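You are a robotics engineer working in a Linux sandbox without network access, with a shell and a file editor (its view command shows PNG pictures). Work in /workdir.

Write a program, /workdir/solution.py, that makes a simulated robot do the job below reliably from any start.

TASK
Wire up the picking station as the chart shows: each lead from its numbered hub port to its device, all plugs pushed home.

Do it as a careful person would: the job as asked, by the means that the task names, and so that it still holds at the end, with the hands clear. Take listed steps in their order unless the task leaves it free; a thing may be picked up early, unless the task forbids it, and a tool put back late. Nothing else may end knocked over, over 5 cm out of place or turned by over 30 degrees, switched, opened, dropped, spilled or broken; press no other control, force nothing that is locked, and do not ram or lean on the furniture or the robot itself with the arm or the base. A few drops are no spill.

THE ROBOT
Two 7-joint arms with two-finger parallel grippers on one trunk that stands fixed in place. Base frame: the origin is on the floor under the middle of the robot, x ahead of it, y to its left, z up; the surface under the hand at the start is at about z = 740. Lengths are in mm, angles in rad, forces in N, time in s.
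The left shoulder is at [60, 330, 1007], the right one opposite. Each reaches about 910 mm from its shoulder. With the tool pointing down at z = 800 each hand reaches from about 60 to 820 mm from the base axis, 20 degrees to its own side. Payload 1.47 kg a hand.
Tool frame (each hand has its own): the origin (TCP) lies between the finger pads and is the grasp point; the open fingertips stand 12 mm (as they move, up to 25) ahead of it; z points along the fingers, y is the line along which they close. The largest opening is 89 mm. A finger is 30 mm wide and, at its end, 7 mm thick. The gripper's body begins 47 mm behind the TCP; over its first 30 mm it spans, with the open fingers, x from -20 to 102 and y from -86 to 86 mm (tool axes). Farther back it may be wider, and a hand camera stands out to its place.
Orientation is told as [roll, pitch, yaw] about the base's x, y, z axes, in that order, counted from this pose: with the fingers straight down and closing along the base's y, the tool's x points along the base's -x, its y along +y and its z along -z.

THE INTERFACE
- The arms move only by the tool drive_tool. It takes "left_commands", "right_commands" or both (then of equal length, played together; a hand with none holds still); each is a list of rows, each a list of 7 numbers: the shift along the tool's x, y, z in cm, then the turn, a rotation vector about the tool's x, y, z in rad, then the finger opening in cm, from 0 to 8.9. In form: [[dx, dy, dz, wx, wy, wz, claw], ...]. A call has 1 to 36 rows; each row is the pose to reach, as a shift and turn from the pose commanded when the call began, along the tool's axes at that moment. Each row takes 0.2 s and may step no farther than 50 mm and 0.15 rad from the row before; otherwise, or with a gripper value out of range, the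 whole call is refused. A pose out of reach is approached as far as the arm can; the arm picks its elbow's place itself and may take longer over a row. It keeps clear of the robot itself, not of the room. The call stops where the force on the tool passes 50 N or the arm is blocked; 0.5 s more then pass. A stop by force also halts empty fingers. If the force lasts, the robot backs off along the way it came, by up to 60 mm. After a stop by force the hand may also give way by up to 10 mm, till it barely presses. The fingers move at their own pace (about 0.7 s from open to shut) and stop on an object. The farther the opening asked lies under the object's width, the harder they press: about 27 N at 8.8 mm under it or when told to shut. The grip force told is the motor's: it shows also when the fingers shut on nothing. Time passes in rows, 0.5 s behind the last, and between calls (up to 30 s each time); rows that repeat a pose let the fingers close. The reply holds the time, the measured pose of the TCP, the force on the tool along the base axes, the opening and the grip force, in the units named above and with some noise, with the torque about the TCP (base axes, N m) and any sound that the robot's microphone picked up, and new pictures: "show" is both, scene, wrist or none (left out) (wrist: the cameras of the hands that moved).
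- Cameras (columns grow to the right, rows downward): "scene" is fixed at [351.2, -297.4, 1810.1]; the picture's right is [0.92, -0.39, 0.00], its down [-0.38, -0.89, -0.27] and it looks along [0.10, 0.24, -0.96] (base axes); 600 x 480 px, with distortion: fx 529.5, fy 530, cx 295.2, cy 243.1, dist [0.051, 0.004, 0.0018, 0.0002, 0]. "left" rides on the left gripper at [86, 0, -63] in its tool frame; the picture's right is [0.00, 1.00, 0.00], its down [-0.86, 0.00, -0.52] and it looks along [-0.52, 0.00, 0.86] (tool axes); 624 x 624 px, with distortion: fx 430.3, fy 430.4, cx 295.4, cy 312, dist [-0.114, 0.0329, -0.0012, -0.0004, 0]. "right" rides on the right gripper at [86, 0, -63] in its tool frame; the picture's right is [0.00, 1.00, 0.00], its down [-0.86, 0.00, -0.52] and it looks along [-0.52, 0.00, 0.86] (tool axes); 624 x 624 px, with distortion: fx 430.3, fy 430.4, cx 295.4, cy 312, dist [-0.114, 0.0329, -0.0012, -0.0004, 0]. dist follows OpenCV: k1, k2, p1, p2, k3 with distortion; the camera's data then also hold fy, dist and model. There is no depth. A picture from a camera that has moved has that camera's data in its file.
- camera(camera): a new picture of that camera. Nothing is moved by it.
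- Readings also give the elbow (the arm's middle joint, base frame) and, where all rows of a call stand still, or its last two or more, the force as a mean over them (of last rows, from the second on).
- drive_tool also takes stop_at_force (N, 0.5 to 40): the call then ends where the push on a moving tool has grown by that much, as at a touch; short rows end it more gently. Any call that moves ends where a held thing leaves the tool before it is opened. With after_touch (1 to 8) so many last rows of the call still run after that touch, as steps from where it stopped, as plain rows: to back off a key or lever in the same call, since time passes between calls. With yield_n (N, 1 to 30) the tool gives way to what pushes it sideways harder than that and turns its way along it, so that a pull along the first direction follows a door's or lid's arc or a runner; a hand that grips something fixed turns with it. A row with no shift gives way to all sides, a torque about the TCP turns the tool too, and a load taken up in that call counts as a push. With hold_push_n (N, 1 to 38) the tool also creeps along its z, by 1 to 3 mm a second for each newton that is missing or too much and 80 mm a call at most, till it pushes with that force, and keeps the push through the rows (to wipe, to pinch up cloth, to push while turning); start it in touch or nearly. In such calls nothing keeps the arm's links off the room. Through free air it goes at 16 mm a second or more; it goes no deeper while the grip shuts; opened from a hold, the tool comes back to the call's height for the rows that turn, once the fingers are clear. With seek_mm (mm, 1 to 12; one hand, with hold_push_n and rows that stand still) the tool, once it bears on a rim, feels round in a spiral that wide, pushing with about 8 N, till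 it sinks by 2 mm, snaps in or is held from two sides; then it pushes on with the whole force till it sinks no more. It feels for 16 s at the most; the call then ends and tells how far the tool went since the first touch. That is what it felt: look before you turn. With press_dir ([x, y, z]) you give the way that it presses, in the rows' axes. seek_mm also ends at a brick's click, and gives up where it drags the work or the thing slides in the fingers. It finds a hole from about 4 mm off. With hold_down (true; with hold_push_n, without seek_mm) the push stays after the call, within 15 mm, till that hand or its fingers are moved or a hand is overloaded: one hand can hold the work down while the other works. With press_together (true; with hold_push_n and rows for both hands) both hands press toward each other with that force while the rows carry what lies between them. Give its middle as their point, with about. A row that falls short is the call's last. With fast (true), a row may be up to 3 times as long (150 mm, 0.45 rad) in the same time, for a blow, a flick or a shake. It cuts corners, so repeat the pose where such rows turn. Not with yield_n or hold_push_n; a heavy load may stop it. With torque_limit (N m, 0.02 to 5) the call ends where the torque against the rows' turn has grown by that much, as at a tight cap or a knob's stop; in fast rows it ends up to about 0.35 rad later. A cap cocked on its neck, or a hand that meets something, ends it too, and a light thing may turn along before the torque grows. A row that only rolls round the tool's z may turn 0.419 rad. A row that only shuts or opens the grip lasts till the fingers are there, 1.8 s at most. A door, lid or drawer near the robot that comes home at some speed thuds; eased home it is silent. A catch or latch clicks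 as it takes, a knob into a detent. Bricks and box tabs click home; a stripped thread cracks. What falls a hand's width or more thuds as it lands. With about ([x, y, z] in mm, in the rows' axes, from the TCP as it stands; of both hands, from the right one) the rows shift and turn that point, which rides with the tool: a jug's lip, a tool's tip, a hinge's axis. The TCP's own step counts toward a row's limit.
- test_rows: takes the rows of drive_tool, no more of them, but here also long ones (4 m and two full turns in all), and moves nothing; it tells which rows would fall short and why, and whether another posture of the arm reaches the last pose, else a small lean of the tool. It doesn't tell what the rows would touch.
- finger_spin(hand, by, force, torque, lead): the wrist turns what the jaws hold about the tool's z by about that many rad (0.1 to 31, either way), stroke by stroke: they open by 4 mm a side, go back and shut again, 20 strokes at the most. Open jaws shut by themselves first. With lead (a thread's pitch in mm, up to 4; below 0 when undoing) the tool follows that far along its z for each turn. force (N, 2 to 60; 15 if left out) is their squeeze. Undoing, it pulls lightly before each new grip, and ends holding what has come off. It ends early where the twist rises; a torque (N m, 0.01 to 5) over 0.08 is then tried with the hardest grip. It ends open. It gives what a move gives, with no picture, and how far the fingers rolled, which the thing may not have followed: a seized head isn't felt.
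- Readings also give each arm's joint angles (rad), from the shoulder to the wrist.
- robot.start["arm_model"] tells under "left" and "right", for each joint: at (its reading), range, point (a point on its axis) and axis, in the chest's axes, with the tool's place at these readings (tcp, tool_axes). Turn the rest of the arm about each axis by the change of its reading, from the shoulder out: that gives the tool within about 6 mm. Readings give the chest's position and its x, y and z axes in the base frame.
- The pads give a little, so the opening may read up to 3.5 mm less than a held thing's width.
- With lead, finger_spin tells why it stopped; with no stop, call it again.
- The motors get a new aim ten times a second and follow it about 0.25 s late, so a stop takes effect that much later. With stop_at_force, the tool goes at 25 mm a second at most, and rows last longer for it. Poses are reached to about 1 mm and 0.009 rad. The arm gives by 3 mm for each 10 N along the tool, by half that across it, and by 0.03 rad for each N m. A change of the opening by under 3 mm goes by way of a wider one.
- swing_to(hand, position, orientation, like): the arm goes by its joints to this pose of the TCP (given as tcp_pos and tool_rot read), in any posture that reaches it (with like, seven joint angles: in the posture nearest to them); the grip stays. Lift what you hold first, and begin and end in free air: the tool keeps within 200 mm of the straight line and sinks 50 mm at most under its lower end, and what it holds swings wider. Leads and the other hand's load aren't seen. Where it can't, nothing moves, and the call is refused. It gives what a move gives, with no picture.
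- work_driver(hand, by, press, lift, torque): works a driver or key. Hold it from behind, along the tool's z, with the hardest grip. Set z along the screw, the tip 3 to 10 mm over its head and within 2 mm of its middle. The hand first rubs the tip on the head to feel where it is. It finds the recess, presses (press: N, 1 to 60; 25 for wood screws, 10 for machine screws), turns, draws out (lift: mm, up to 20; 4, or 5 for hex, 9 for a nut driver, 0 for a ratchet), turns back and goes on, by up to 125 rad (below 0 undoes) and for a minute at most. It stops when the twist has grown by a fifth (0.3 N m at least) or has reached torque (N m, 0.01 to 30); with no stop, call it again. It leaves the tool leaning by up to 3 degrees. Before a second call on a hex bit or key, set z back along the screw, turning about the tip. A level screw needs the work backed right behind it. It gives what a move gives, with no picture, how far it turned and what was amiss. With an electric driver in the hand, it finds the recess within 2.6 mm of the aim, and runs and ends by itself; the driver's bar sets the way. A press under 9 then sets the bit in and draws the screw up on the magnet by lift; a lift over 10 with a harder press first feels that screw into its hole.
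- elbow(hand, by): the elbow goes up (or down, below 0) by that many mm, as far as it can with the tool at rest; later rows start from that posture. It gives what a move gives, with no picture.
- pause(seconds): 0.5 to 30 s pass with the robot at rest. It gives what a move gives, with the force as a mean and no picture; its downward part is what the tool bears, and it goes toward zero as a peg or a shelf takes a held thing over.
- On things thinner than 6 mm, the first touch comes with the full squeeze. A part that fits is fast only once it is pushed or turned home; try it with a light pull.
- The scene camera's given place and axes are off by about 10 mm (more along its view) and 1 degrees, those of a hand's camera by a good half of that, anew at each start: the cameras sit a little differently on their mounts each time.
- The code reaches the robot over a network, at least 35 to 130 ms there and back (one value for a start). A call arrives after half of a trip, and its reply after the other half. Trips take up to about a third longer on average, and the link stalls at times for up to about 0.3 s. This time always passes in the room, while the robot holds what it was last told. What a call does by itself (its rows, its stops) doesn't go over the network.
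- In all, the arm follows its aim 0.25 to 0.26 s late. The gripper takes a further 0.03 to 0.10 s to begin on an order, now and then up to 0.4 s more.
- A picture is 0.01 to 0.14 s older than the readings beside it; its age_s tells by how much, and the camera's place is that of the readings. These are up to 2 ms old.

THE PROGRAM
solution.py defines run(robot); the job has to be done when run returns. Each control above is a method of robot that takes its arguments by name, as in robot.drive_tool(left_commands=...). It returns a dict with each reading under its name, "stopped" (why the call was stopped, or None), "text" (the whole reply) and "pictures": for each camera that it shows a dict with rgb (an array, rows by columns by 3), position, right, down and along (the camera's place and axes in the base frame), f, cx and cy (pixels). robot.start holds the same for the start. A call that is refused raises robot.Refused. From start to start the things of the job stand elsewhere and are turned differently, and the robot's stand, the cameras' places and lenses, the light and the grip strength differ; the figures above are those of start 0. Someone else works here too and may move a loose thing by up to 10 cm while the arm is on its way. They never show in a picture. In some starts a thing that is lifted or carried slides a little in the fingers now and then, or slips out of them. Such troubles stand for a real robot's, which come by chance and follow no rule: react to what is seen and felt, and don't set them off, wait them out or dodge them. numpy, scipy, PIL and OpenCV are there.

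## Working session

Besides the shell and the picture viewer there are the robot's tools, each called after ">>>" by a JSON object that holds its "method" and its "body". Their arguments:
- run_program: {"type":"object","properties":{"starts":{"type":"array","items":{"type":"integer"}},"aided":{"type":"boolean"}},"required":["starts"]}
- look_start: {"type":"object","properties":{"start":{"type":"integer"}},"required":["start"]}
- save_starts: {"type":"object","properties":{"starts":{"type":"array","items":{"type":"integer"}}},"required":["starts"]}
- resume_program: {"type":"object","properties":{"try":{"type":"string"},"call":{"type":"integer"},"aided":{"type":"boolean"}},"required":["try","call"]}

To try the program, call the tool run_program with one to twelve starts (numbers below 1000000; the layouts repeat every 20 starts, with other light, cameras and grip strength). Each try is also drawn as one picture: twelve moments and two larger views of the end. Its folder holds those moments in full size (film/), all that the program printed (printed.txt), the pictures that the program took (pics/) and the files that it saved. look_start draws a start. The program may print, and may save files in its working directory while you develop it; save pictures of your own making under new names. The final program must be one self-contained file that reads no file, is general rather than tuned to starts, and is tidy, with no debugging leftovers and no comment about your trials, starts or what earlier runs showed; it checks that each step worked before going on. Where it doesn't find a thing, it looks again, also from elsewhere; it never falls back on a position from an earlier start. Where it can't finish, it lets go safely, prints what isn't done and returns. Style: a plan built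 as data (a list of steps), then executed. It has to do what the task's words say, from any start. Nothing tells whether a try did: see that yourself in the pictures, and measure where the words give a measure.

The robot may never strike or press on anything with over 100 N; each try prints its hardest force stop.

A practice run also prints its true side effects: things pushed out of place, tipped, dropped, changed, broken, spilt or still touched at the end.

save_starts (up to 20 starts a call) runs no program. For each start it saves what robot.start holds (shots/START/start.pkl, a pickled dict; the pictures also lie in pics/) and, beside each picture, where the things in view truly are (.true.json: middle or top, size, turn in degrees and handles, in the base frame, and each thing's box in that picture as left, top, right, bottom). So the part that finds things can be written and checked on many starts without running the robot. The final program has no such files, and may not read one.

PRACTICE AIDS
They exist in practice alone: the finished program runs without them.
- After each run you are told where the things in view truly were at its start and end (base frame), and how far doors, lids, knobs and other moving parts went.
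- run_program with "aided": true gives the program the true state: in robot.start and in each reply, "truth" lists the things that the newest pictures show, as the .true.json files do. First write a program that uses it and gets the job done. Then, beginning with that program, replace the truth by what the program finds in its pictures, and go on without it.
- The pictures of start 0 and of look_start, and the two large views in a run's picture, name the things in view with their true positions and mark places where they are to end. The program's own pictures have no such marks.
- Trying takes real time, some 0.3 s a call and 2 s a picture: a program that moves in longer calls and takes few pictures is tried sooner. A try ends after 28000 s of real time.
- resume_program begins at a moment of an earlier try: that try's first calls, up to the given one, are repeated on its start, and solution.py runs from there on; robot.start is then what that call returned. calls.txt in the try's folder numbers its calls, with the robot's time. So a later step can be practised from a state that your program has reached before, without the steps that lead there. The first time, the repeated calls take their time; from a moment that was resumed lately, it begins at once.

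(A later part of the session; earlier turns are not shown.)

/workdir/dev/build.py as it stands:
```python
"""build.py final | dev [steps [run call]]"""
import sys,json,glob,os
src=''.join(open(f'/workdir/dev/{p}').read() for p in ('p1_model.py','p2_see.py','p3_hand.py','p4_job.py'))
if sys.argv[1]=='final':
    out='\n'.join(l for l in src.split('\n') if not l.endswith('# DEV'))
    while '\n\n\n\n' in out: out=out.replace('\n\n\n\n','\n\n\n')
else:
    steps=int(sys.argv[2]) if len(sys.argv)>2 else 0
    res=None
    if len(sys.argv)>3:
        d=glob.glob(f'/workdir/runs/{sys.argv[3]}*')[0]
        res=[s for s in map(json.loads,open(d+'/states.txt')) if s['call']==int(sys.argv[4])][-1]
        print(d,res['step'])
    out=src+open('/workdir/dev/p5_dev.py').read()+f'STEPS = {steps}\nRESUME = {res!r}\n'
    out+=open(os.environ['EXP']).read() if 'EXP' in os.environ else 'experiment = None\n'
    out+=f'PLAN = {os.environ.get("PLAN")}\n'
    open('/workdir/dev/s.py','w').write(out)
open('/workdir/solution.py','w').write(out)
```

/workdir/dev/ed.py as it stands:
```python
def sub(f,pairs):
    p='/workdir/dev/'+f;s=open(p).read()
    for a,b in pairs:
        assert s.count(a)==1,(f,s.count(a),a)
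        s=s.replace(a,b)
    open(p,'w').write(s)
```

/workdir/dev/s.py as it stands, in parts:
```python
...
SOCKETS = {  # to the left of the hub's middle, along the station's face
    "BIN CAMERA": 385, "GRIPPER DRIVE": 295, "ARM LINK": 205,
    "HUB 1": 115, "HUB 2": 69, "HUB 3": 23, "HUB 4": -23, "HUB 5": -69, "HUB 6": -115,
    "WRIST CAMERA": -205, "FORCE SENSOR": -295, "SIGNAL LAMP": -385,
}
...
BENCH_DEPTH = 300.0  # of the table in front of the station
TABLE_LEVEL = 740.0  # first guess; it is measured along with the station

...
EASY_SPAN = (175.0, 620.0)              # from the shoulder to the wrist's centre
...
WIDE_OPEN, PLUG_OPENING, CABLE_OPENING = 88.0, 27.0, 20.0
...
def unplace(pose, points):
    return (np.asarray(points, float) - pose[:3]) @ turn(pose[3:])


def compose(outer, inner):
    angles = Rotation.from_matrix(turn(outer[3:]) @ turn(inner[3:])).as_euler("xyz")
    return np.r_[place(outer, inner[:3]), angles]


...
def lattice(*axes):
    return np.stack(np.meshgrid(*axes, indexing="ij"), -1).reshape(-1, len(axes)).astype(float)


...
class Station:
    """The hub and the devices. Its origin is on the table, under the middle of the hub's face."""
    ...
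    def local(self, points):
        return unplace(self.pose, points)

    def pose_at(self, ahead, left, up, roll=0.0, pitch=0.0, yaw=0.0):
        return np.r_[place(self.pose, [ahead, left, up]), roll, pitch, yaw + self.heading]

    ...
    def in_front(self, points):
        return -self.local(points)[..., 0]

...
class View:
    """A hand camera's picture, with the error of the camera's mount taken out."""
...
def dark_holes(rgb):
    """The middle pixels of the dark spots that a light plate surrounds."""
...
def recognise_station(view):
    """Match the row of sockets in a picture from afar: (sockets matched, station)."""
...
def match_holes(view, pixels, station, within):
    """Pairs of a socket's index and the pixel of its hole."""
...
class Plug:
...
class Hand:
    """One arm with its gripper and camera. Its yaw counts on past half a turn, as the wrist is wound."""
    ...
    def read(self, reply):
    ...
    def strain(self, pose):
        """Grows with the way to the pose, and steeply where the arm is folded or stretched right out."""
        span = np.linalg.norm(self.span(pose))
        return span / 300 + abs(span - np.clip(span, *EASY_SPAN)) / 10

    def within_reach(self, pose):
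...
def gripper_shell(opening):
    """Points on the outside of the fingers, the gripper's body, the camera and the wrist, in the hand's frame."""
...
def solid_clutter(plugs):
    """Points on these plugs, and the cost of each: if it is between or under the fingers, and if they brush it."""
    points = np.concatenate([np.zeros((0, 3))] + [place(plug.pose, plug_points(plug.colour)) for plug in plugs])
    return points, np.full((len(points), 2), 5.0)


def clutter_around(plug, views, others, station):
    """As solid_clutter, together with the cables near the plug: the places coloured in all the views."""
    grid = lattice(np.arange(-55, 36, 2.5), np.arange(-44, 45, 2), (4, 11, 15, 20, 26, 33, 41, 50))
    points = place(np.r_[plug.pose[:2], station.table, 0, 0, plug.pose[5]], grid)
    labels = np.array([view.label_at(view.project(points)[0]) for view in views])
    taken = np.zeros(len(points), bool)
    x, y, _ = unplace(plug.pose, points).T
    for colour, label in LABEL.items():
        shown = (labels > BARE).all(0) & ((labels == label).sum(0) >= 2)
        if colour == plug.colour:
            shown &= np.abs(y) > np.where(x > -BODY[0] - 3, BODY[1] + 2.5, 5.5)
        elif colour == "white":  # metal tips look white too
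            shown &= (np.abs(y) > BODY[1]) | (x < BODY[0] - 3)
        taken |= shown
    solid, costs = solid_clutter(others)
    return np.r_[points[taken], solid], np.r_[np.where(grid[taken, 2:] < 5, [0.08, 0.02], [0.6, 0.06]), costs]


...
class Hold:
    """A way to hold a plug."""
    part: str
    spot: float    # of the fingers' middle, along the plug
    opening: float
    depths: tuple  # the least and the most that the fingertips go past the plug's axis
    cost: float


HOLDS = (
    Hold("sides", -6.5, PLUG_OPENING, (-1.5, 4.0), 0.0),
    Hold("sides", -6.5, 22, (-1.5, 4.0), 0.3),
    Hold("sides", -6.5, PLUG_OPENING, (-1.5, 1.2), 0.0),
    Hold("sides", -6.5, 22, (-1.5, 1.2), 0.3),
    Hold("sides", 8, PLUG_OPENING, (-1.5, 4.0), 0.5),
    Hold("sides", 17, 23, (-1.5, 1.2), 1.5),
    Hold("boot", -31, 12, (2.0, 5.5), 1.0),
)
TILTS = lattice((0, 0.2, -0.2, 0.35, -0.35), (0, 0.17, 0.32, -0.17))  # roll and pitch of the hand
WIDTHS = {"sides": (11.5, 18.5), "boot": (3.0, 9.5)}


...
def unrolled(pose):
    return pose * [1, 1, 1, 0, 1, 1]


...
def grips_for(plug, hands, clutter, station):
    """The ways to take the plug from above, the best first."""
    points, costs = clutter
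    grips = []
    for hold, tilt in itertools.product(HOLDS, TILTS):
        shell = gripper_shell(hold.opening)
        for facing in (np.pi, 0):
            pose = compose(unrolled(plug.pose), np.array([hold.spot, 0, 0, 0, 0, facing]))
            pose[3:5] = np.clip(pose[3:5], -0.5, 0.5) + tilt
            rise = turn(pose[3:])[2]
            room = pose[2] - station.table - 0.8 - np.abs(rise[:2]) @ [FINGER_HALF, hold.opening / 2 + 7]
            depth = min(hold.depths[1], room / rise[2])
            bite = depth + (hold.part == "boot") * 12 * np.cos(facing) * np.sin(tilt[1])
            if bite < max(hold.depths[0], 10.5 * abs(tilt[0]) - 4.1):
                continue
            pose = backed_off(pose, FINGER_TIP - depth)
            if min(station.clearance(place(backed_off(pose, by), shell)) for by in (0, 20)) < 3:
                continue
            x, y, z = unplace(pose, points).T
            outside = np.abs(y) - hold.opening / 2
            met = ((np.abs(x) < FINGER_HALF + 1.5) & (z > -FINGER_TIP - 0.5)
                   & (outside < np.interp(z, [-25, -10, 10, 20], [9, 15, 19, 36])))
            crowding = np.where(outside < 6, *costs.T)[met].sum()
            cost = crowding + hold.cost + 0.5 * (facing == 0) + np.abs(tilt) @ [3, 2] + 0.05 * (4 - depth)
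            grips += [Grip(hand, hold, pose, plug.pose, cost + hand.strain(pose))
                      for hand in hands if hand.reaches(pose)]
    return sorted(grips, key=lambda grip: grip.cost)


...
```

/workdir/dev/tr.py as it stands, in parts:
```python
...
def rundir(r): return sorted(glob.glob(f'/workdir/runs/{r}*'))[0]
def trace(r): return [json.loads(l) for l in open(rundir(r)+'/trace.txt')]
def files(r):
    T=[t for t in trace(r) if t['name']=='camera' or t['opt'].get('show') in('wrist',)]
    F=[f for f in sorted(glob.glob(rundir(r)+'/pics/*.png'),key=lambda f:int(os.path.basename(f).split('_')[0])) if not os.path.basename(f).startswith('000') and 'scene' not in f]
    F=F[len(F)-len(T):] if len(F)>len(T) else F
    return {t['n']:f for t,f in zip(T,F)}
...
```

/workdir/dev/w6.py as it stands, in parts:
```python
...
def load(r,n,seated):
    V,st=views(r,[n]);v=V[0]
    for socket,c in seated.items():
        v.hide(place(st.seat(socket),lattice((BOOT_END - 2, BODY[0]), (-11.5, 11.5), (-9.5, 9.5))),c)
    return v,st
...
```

View /workdir/v/a.png

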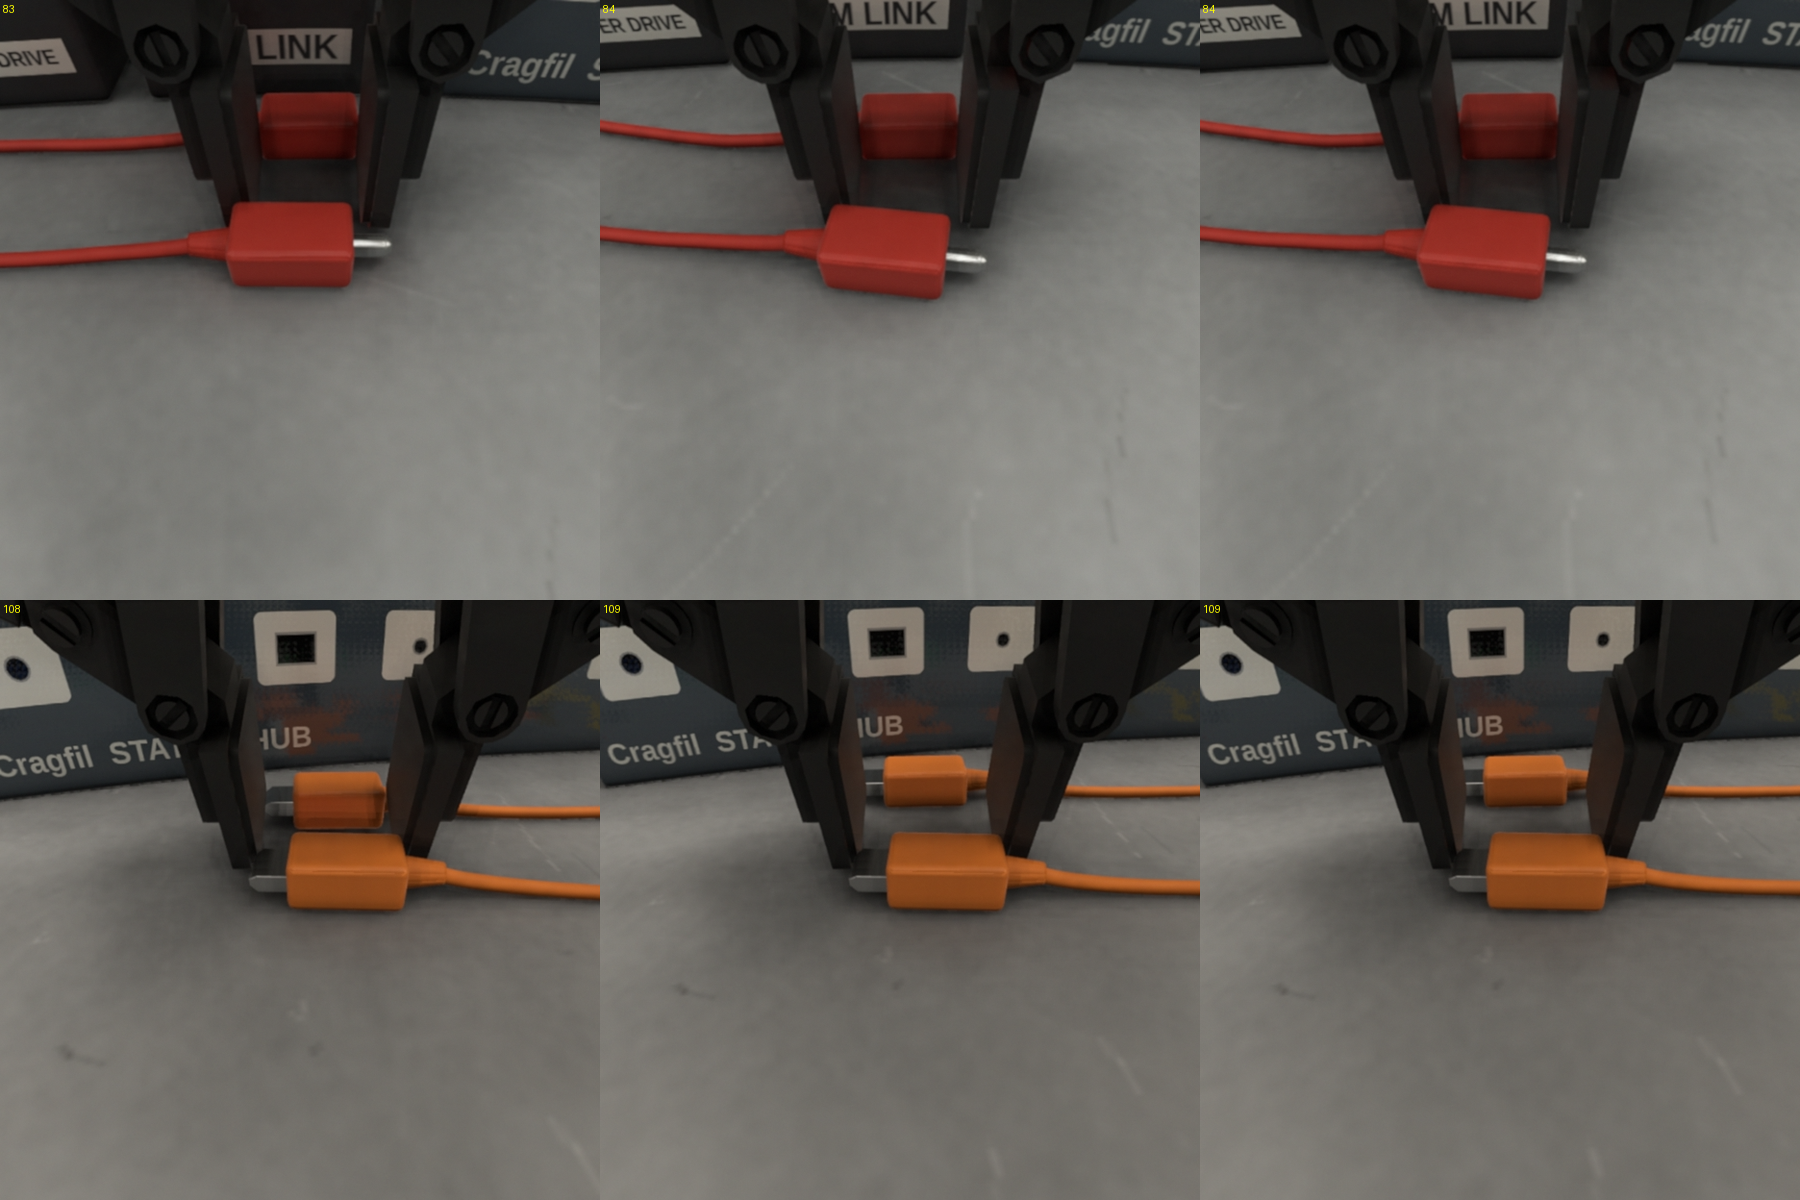

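```bash
cd /workdir/dev; python3 - <<'E'
from ed import sub
sub('p3_hand.py',[
('''    """A way to hold a plug."""
    part: str
    spot: float    # of the fingers' middle, along the plug
    opening: float
    depths: tuple  # the least and the most that the fingertips go past the plug's axis
    cost: float
''','''    """A way to hold a plug."""
    part: str
    spot: tuple    # of the fingers' middle, along the plug and across it
    opening: float
    depths: tuple  # the least and the most that the fingertips go past the plug's axis
    cost: float
'''),
('''    Hold("sides", -6.5, PLUG_OPENING, (-1.5, 4.0), 0.0),
    Hold("sides", -6.5, 22, (-1.5, 4.0), 0.3),
    Hold("sides", -6.5, PLUG_OPENING, (-1.5, 1.2), 0.0),
    Hold("sides", -6.5, 22, (-1.5, 1.2), 0.3),
    Hold("sides", 8, PLUG_OPENING, (-1.5, 4.0), 0.5),
    Hold("sides", 17, 23, (-1.5, 1.2), 1.5),
    Hold("boot", -31, 12, (2.0, 5.5), 1.0),
)
TILTS = lattice((0, 0.2, -0.2, 0.35, -0.35), (0, 0.17, 0.32, -0.17))  # roll and pitch of the hand
WIDTHS = {"sides": (11.5, 18.5), "boot": (3.0, 9.5)}
''','''    Hold("sides", (-6.5, 0), PLUG_OPENING, (-1.5, 4.0), 0.0),
    Hold("sides", (-6.5, 0), 22, (-1.5, 4.0), 0.3),
    Hold("sides", (-6.5, 0), PLUG_OPENING, (-1.5, 1.2), 0.0),
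    Hold("sides", (-6.5, 0), 22, (-1.5, 1.2), 0.3),
    Hold("sides", (8, 0), PLUG_OPENING, (-1.5, 4.0), 0.5),
    Hold("sides", (17, 0), 23, (-1.5, 1.2), 1.5),
    Hold("boot", (-31, 0), 12, (2.0, 5.5), 1.0),
)
TILTS = lattice((0, 0.2, -0.2, 0.35, -0.35), (0, 0.17, 0.32, -0.17))  # roll and pitch of the hand
END_HOLDS = tuple(Hold("ends", (4, across), 50, (0.0, 5.7), 0.0) for across in (19.2, -19.2))  # with the fingers' edges
END_TILTS = lattice((0, 0.08, -0.08), (0, 0.17, 0.25, 0.32, -0.17, -0.25, -0.32))
WIDTHS = {"sides": (11.5, 22.0), "boot": (3.0, 9.5), "ends": (25.0, 43.0)}
SQUARE_GRIP = 18.3  # the most that the fingers stand apart when they lie flat on a plug's sides
'''),
('''    for hold, tilt in itertools.product(HOLDS, TILTS):
        shell = gripper_shell(hold.opening)
        for facing in (np.pi, 0):
            pose = compose(unrolled(plug.pose), np.array([hold.spot, 0, 0, 0, 0, facing]))
''','''    ways = list(itertools.product(HOLDS, TILTS, (np.pi, 0)))
    if station.in_front(plug.pose[:3]) < ELBOW_ROOM - 20:
        ways += itertools.product(END_HOLDS, END_TILTS, (np.pi / 2, -np.pi / 2))
    for hold, tilt, facing in ways:
        shell = gripper_shell(hold.opening)
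        if True:
            pose = compose(unrolled(plug.pose), np.array([*hold.spot, 0, 0, 0, facing]))
'''),
('''    x, y, _ = unplace(plug.pose, points).T
    for colour, label''','''    x, y, _ = unplace(unrolled(plug.pose), points).T
    for colour, label'''),
('''        """Grows with the way to the pose, and steeply where the arm is folded or stretched right out."""
        span = np.linalg.norm(self.span(pose))
        return span / 300 + abs(span - np.clip(span, *EASY_SPAN)) / 10
''','''        """Grows with the way to the pose, and steeply where the arm is folded, stretched out or near the other."""
        span = np.linalg.norm(self.span(pose))
        return span / 300 + abs(span - np.clip(span, *EASY_SPAN)) / 10 + max(-self.sign * pose[1] - 180, 0) / 15
'''),
])
s=open('p3_hand.py').read()
a=s.index("        if True:\n"); b=s.index("    return sorted(grips, key")
body=s[a:b].split('\n')[1:]
s=s[:a]+'\n'.join(l[4:] if l.startswith('    ') else l for l in body)+s[b:]
open('p3_hand.py','w').write(s)
sub('p1_model.py',[("TABLE_LEVEL = 740.0 ","ELBOW_ROOM = 80.0    # that the gripper needs beside a plug\nTABLE_LEVEL = 740.0 ")])
E
sed -n '/^def grips_for/,/^def free_spots/p' p3_hand.py; python3 build.py dev; cat > w9.py <<'E'
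import pickle
from s import *
class R: start=pickle.load(open('../shots/12/start.pkl','rb')); Refused=Exception
hands=[Hand(R,'left'),Hand(R,'right')]
for fx,fy,left,sg in ((545,-50,190,-1),(595,50,250,-1),(595,50,74,1),(545,-150,-122,1),(645,-50,-150,1)):
    st=Station(fx,fy,740,0);print(fx,fy,left)
    for h in (40,50,60,70,80,90,100,110,120,130):
        row=[]
        for ahead in (15,21,27,33,39,45,51,57):
            p=Plug('red',st.pose_at(-ahead,left,6.5,yaw=sg*np.radians(h)),0)
            G=grips_for(p,hands,solid_clutter([]),st)
            b={}
            for g in G: b.setdefault(g.hold.part[0],g)
            row.append(' '.join(f"{k}{g.cost:.1f}" for k,g in sorted(b.items()) if k!='b').ljust(10)+(f"{b['e'].pose[4]:+.2f}" if 'e' in b else '     '))
        print(h*sg,'|'.join(row))
E
time python3 w9.py
```

```text
def grips_for(plug, hands, clutter, station):
    """The ways to take the plug from above, the best first."""
    points, costs = clutter
    grips = []
    ways = list(itertools.product(HOLDS, TILTS, (np.pi, 0)))
    if station.in_front(plug.pose[:3]) < ELBOW_ROOM - 20:
        ways += itertools.product(END_HOLDS, END_TILTS, (np.pi / 2, -np.pi / 2))
    for hold, tilt, facing in ways:
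        shell = gripper_shell(hold.opening)
        pose = compose(unrolled(plug.pose), np.array([*hold.spot, 0, 0, 0, facing]))
        pose[3:5] = np.clip(pose[3:5], -0.5, 0.5) + tilt
        rise = turn(pose[3:])[2]
        room = pose[2] - station.table - 0.8 - np.abs(rise[:2]) @ [FINGER_HALF, hold.opening / 2 + 7]
        depth = min(hold.depths[1], room / rise[2])
        bite = depth + (hold.part == "boot") * 12 * np.cos(facing) * np.sin(tilt[1])
        if bite < max(hold.depths[0], 10.5 * abs(tilt[0]) - 4.1):
            continue
        pose = backed_off(pose, FINGER_TIP - depth)
        if min(station.clearance(place(backed_off(pose, by), shell)) for by in (0, 20)) < 3:
            continue
        x, y, z = unplace(pose, points).T
        outside = np.abs(y) - hold.opening / 2
        met = ((np.abs(x) < FINGER_HALF + 1.5) & (z > -FINGER_TIP - 0.5)
               & (outside < np.interp(z, [-25, -10, 10, 20], [9, 15, 19, 36])))
        crowding = np.where(outside < 6, *costs.T)[met].sum()
        cost = crowding + hold.cost + 0.5 * (facing == 0) + np.abs(tilt) @ [3, 2] + 0.05 * (4 - depth)
        grips += [Grip(hand, hold, pose, plug.pose, cost + hand.strain(pose))
                  for hand in hands if hand.reaches(pose)]
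    return sorted(grips, key=lambda grip: grip.cost)


def free_spots(plug, view, station, begun):
545 -50 190
-40                |               |               |s3.4           |s1.9           |e2.0 s1.6 +0.17|e1.5 s1.5 +0.00|e1.5 s1.5 +0.00
-50                |               |               |e2.1 s2.6 +0.32|e1.9 s2.3 -0.25|e1.7 s1.9 -0.17|e1.2 s1.7 +0.00|e1.2 s1.5 +0.00
-60                |e2.0      +0.32|e1.9      -0.25|e1.7      +0.17|e1.6 s2.3 +0.00|e1.2 s2.3 +0.00|e1.2 s1.9 +0.00|e1.2 s1.7 +0.00
-70 e1.8      -0.25|e1.7      +0.17|e1.6      +0.17|e1.3      +0.00|e1.2      +0.00|e1.2 s2.3 +0.00|e1.2 s1.9 +0.00|e1.2 s1.9 +0.00
-80 e1.6      +0.17|e1.3      +0.00|e1.3      +0.00|e1.3      +0.00|e1.2      +0.00|e1.2 s2.3 +0.00|e1.2 s1.9 +0.00|e1.2 s1.9 +0.00
-90 e1.6      +0.17|e1.6      +0.17|e1.6      +0.17|e1.6      +0.17|e1.6      +0.17|e1.5      +0.17|e1.5 s1.9 +0.17|e1.5 s1.9 +0.17
-100 e1.6      +0.17|e1.6      +0.17|e1.6      +0.17|e1.6      +0.17|e1.5      +0.17|e1.5 s2.7 +0.17|e1.5 s1.9 +0.17|e1.5 s1.9 +0.17
-110 e1.6      +0.17|e1.6      +0.17|e1.6      +0.17|e1.6      +0.17|e1.5 s3.9 +0.17|e1.5 s2.6 +0.17|e1.5 s1.9 +0.17|e1.5 s1.9 +0.17
-120 e1.9      +0.32|e1.7      +0.25|e1.6      +0.17|e1.5 s3.9 +0.17|e1.5 s2.9 +0.17|e1.5 s2.3 +0.17|e1.5 s2.2 +0.17|e1.5 s1.9 +0.17
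-130                |               |e1.9 s3.8 +0.32|e1.6 s2.9 +0.17|e1.5 s2.8 +0.17|e1.5 s2.3 +0.17|e1.5 s1.9 +0.17|e1.5 s1.9 +0.17
595 50 250
-40                |               |               |s2.4           |s2.0           |e1.8 s1.6 +0.25|e1.6 s1.6 +0.00|e1.5 s1.6 +0.00
-50                |               |               |e2.0 s2.6 +0.17|e1.6 s2.3 +0.17|e1.6 s2.0 +0.00|e1.2 s1.7 +0.00|e1.2 s1.6 +0.00
-60                |e2.0      -0.32|e1.8      -0.25|e1.6      +0.17|e1.6 s2.4 +0.00|e1.3 s2.3 +0.00|e1.2 s2.0 +0.00|e1.2 s1.7 +0.00
-70 e1.8      +0.25|e1.7      +0.17|e1.6      +0.17|e1.6      +0.17|e1.6      +0.17|e1.6 s2.3 +0.17|e1.6 s1.9 +0.17|e1.5 s1.9 +0.17
-80 e1.7      +0.17|e1.6      +0.17|e1.6      +0.17|e1.6      +0.17|e1.6      +0.17|e1.6 s2.4 +0.17|e1.5 s1.9 +0.17|e1.5 s1.9 +0.17
-90 e1.7      +0.17|e1.6      +0.17|e1.6      +0.17|e1.6      +0.17|e1.6      +0.17|e1.6      +0.17|e1.5 s1.9 +0.17|e1.5 s1.9 +0.17
-100 e1.7      +0.17|e1.6      +0.17|e1.6      +0.17|e1.6      +0.17|e1.6      +0.17|e1.6 s2.7 +0.17|e1.5 s1.9 +0.17|e1.5 s1.9 +0.17
-110 e1.7      +0.17|e1.6      +0.17|e1.6      +0.17|e1.6      +0.17|e1.6 s3.8 +0.17|e1.6 s2.6 +0.17|e1.5 s1.9 +0.17|e1.5 s1.9 +0.17
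-120 e2.0      +0.32|e1.8      +0.25|e1.6      +0.17|e1.6 s3.8 +0.17|e1.6 s2.9 +0.17|e1.6 s2.4 +0.17|e1.5 s2.3 +0.17|e1.5 s1.9 +0.17
-130                |               |e2.0 s3.8 +0.32|e1.6 s2.9 +0.17|e1.6 s2.8 +0.00|e1.2 s2.4 +0.00|e1.2 s2.0 +0.00|e1.2 s1.9 +0.00
595 50 74
40                |               |               |s2.5           |s2.5           |e2.0 s2.2 +0.32|e1.9 s1.8 +0.25|e1.7 s1.8 +0.17
50                |               |               |e2.0      +0.32|e1.9 s2.5 +0.25|e1.7 s2.5 +0.17|e1.7 s2.2 +0.17|e1.7 s1.8 +0.17
60                |e2.1      +0.32|e1.9      +0.25|e1.7      +0.17|e1.7      +0.17|e1.7 s2.5 +0.17|e1.7 s2.5 +0.17|e1.7 s2.3 +0.17
70 e1.9      +0.25|e1.8      +0.17|e1.7      +0.17|e1.7      +0.17|e1.7      +0.17|e1.7      +0.17|e1.7 s2.5 +0.17|e1.6 s2.0 +0.17
80 e1.8      +0.17|e1.8      +0.17|e1.7      +0.17|e1.7      +0.17|e1.7      +0.17|e1.7      +0.17|e1.7 s2.6 +0.17|e1.7 s2.0 +0.17
90 e1.8      +0.17|e1.8      +0.17|e1.8      +0.17|e1.7      +0.17|e1.7      +0.17|e1.7      +0.17|e1.7 s2.1 +0.17|e1.7 s2.0 +0.17
100 e1.8      +0.17|e1.4      +0.00|e1.4      +0.00|e1.4      +0.00|e1.4      +0.00|e1.4      +0.00|e1.4 s2.5 +0.00|e1.3 s2.1 +0.00
110 e2.0      +0.25|e1.8      -0.17|e1.8      +0.00|e1.4      +0.00|e1.4      +0.00|e1.4 s3.9 +0.00|e1.4 s2.5 +0.00|e1.3 s2.1 +0.00
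120                |e2.0      +0.25|e1.8      +0.17|e1.8      +0.17|e1.4 s3.9 +0.00|e1.4 s3.0 +0.00|e1.4 s2.5 +0.00|e1.3 s2.6 +0.00
130                |               |e2.2      +0.32|e2.0 s4.5 +0.25|e1.8 s3.5 +0.17|e1.7 s3.5 +0.00|e1.4 s3.0 +0.00|e1.4 s2.5 +0.00
545 -150 -122
40                |               |               |s11.0          |s1.8           |e1.8 s1.5 -0.17|e1.7 s1.4 +0.25|e1.4 s1.4 +0.00
50                |               |               |e1.9 s2.5 -0.32|e1.7 s2.2 +0.25|e1.5 s1.8 +0.17|e1.1 s1.6 +0.00|e1.1 s1.4 +0.00
60                |e1.9      -0.32|e1.7      +0.25|e1.5      +0.17|e1.4      +0.00|e1.1 s2.2 +0.00|e1.1 s1.8 +0.00|e1.1 s1.6 +0.00
70 e1.7      +0.25|e1.5      +0.17|e1.5      +0.17|e1.1      +0.00|e1.1      +0.00|e1.1      +0.00|e1.1 s2.2 +0.00|e1.1 s1.7 +0.00
80 e1.5      +0.17|e1.5      +0.17|e1.5      +0.17|e1.4      +0.17|e1.4      +0.17|e1.4      +0.17|e1.4 s2.2 +0.17|e1.4 s1.7 +0.17
90 e1.5      +0.17|e1.5      +0.17|e1.5      +0.17|e1.4      +0.17|e1.4      +0.17|e1.4      +0.17|e1.4 s1.8 +0.17|e1.4 s1.7 +0.17
100 e1.5      +0.17|e1.5      +0.17|e1.5      +0.17|e1.4      +0.17|e1.4      +0.17|e1.4      +0.17|e1.4 s2.2 +0.17|e1.4 s1.7 +0.17
110 e1.5      +0.17|e1.5      +0.17|e1.5      +0.17|e1.4      +0.17|e1.4      +0.17|e1.4 s3.7 +0.17|e1.4 s2.2 +0.17|e1.4 s1.8 +0.17
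120 e1.8      +0.32|e1.6      +0.25|e1.5      +0.17|e1.4      +0.17|e1.4 s3.7 +0.17|e1.4 s2.7 +0.17|e1.4 s2.2 +0.17|e1.4 s2.2 +0.17
130                |               |e1.8      +0.32|e1.5 s3.7 +0.17|e1.4 s2.7 +0.17|e1.4 s2.7 +0.17|e1.4 s2.2 +0.17|e1.4 s1.8 +0.17
645 -50 -150
40                |               |               |s6.6           |s2.1           |e2.2 s1.8 +0.17|e2.1 s1.8 +0.25|e1.8 s1.8 +0.00
50                |               |               |e2.3 s2.9 +0.32|e2.1 s2.6 +0.25|e1.9 s2.2 +0.17|e1.5 s1.9 +0.00|e1.4 s1.8 +0.00
60                |e2.2      +0.32|e2.1      -0.25|e1.9      -0.17|e1.8 s2.6 +0.00|e1.5 s2.5 +0.00|e1.5 s2.2 +0.00|e1.4 s1.9 +0.00
70 e2.1      +0.25|e1.9      -0.17|e1.9      -0.17|e1.5      +0.00|e1.5      +0.00|e1.5 s2.5 +0.00|e1.4 s2.1 +0.00|e1.4 s2.1 +0.00
80 e1.9      +0.17|e1.9      +0.17|e1.8      +0.17|e1.8      +0.17|e1.8      +0.17|e1.8 s2.6 +0.17|e1.8 s2.5 +0.17|e1.8 s2.1 +0.17
90 e1.9      +0.17|e1.9      +0.17|e1.8      +0.17|e1.8      +0.17|e1.8      +0.17|e1.8      +0.17|e1.8 s2.1 +0.17|e1.7 s2.1 +0.17
100 e1.9      +0.17|e1.8      +0.17|e1.8      +0.17|e1.8      +0.17|e1.8      +0.17|e1.8      +0.17|e1.7 s2.1 +0.17|e1.7 s2.1 +0.17
110 e1.9      +0.17|e1.8      +0.17|e1.8      +0.17|e1.8      +0.17|e1.8      +0.17|e1.8 s4.1 +0.17|e1.7 s2.1 +0.17|e1.7 s2.1 +0.17
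120 e2.2      +0.32|e2.0      +0.25|e1.8      +0.17|e1.8      +0.17|e1.8 s4.1 +0.17|e1.8 s3.1 +0.17|e1.8 s2.5 +0.17|e1.7 s2.1 +0.17
130                |               |e2.1      +0.32|e1.8 s4.1 +0.17|e1.8 s3.1 +0.17|e1.8 s3.1 +0.17|e1.8 s2.6 +0.17|e1.7 s2.2 +0.17
real	0m56.666s
user	0m56.680s
sys	0m0.056s
```

```bash
cd /workdir/dev; cat > w10.py <<'E'
import pickle,tr,sys,glob
from s import *
r='017_start73';F=tr.files(r);T={t['n']:t for t in tr.trace(r)}
S=[tr.pic(f) for f in sorted(glob.glob(tr.rundir(r)+'/pics/000_*.png')) if 'scene' not in f]
for p in S:
    m,st=recognise_station(View(p));print(m,st.pose)
ns=[n for n in sorted(F) if n<24];print(ns)
for n in ns:
    p=tr.pic(F[n]);v=View(p);h=dark_holes(p['rgb'])
    rays=v.rays(h);ahead=(st.pose[:3]-v.eye)@st.inward/np.maximum(rays@st.inward,1e-3);pts=st.local(v.eye+rays*ahead[:,None])
    print(n,T[n]['side'],len(h),[(i,np.round(st.local(v.eye+v.rays(px)*((st.pose[:3]-v.eye)@st.inward/(v.rays(px)@st.inward)))[1:]-[list(SOCKETS.values())[i],45]).tolist()) for i,px in match_holes(v,h,st,22)])
E
python3 w10.py
```

```text
4.99571746344567 [544.02 -51.43 740.     0.     0.     0.  ]
8.96825488037745 [527.18 -57.29 740.     0.     0.     0.01]
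[3, 4, 5, 6, 7, 9, 10, 14, 15, 16, 17, 18, 20, 21, 22]
3 left 9 [(3, [6.0, 7.0]), (4, [8.0, 7.0]), (5, [10.0, 7.0]), (6, [13.0, 7.0]), (7, [15.0, 7.0])]
4 left 4 [(2, [-8.0, 20.0]), (3, [1.0, 19.0])]
5 left 4 [(0, [-0.0, 9.0]), (1, [6.0, 9.0])]
6 left 5 [(1, [-6.0, 15.0]), (2, [3.0, 14.0]), (3, [10.0, -15.0])]
7 left 7 [(3, [-5.0, 16.0]), (4, [-10.0, -12.0]), (5, [4.0, 16.0])]
9 left 10 [(6, [-10.0, 18.0]), (7, [-6.0, 18.0])]
10 left 6 [(3, [-14.0, 16.0]), (4, [-9.0, 16.0]), (5, [-5.0, 15.0]), (6, [-1.0, 15.0])]
14 right 8 [(4, [-1.0, -6.0]), (6, [3.0, -6.0]), (7, [5.0, -6.0]), (8, [6.0, -6.0])]
15 right 8 [(6, [2.0, 2.0]), (8, [6.0, 2.0]), (9, [8.0, 2.0]), (10, [9.0, 1.0]), (11, [9.0, 1.0])]
16 right 4 [(9, [4.0, -6.0]), (10, [7.0, -6.0]), (11, [9.0, -6.0])]
17 right 7 [(10, [21.0, -0.0])]
18 right 9 [(6, [17.0, 8.0]), (7, [-20.0, 7.0])]
20 right 12 [(4, [0.0, 17.0]), (5, [8.0, 17.0]), (8, [-8.0, 17.0])]
21 right 17 [(4, [-7.0, 9.0]), (5, [-0.0, 9.0]), (6, [6.0, 9.0]), (7, [13.0, 9.0]), (8, [19.0, 9.0]), (9, [-11.0, 10.0]), (10, [-1.0, 10.0])]
22 right 5 []
```

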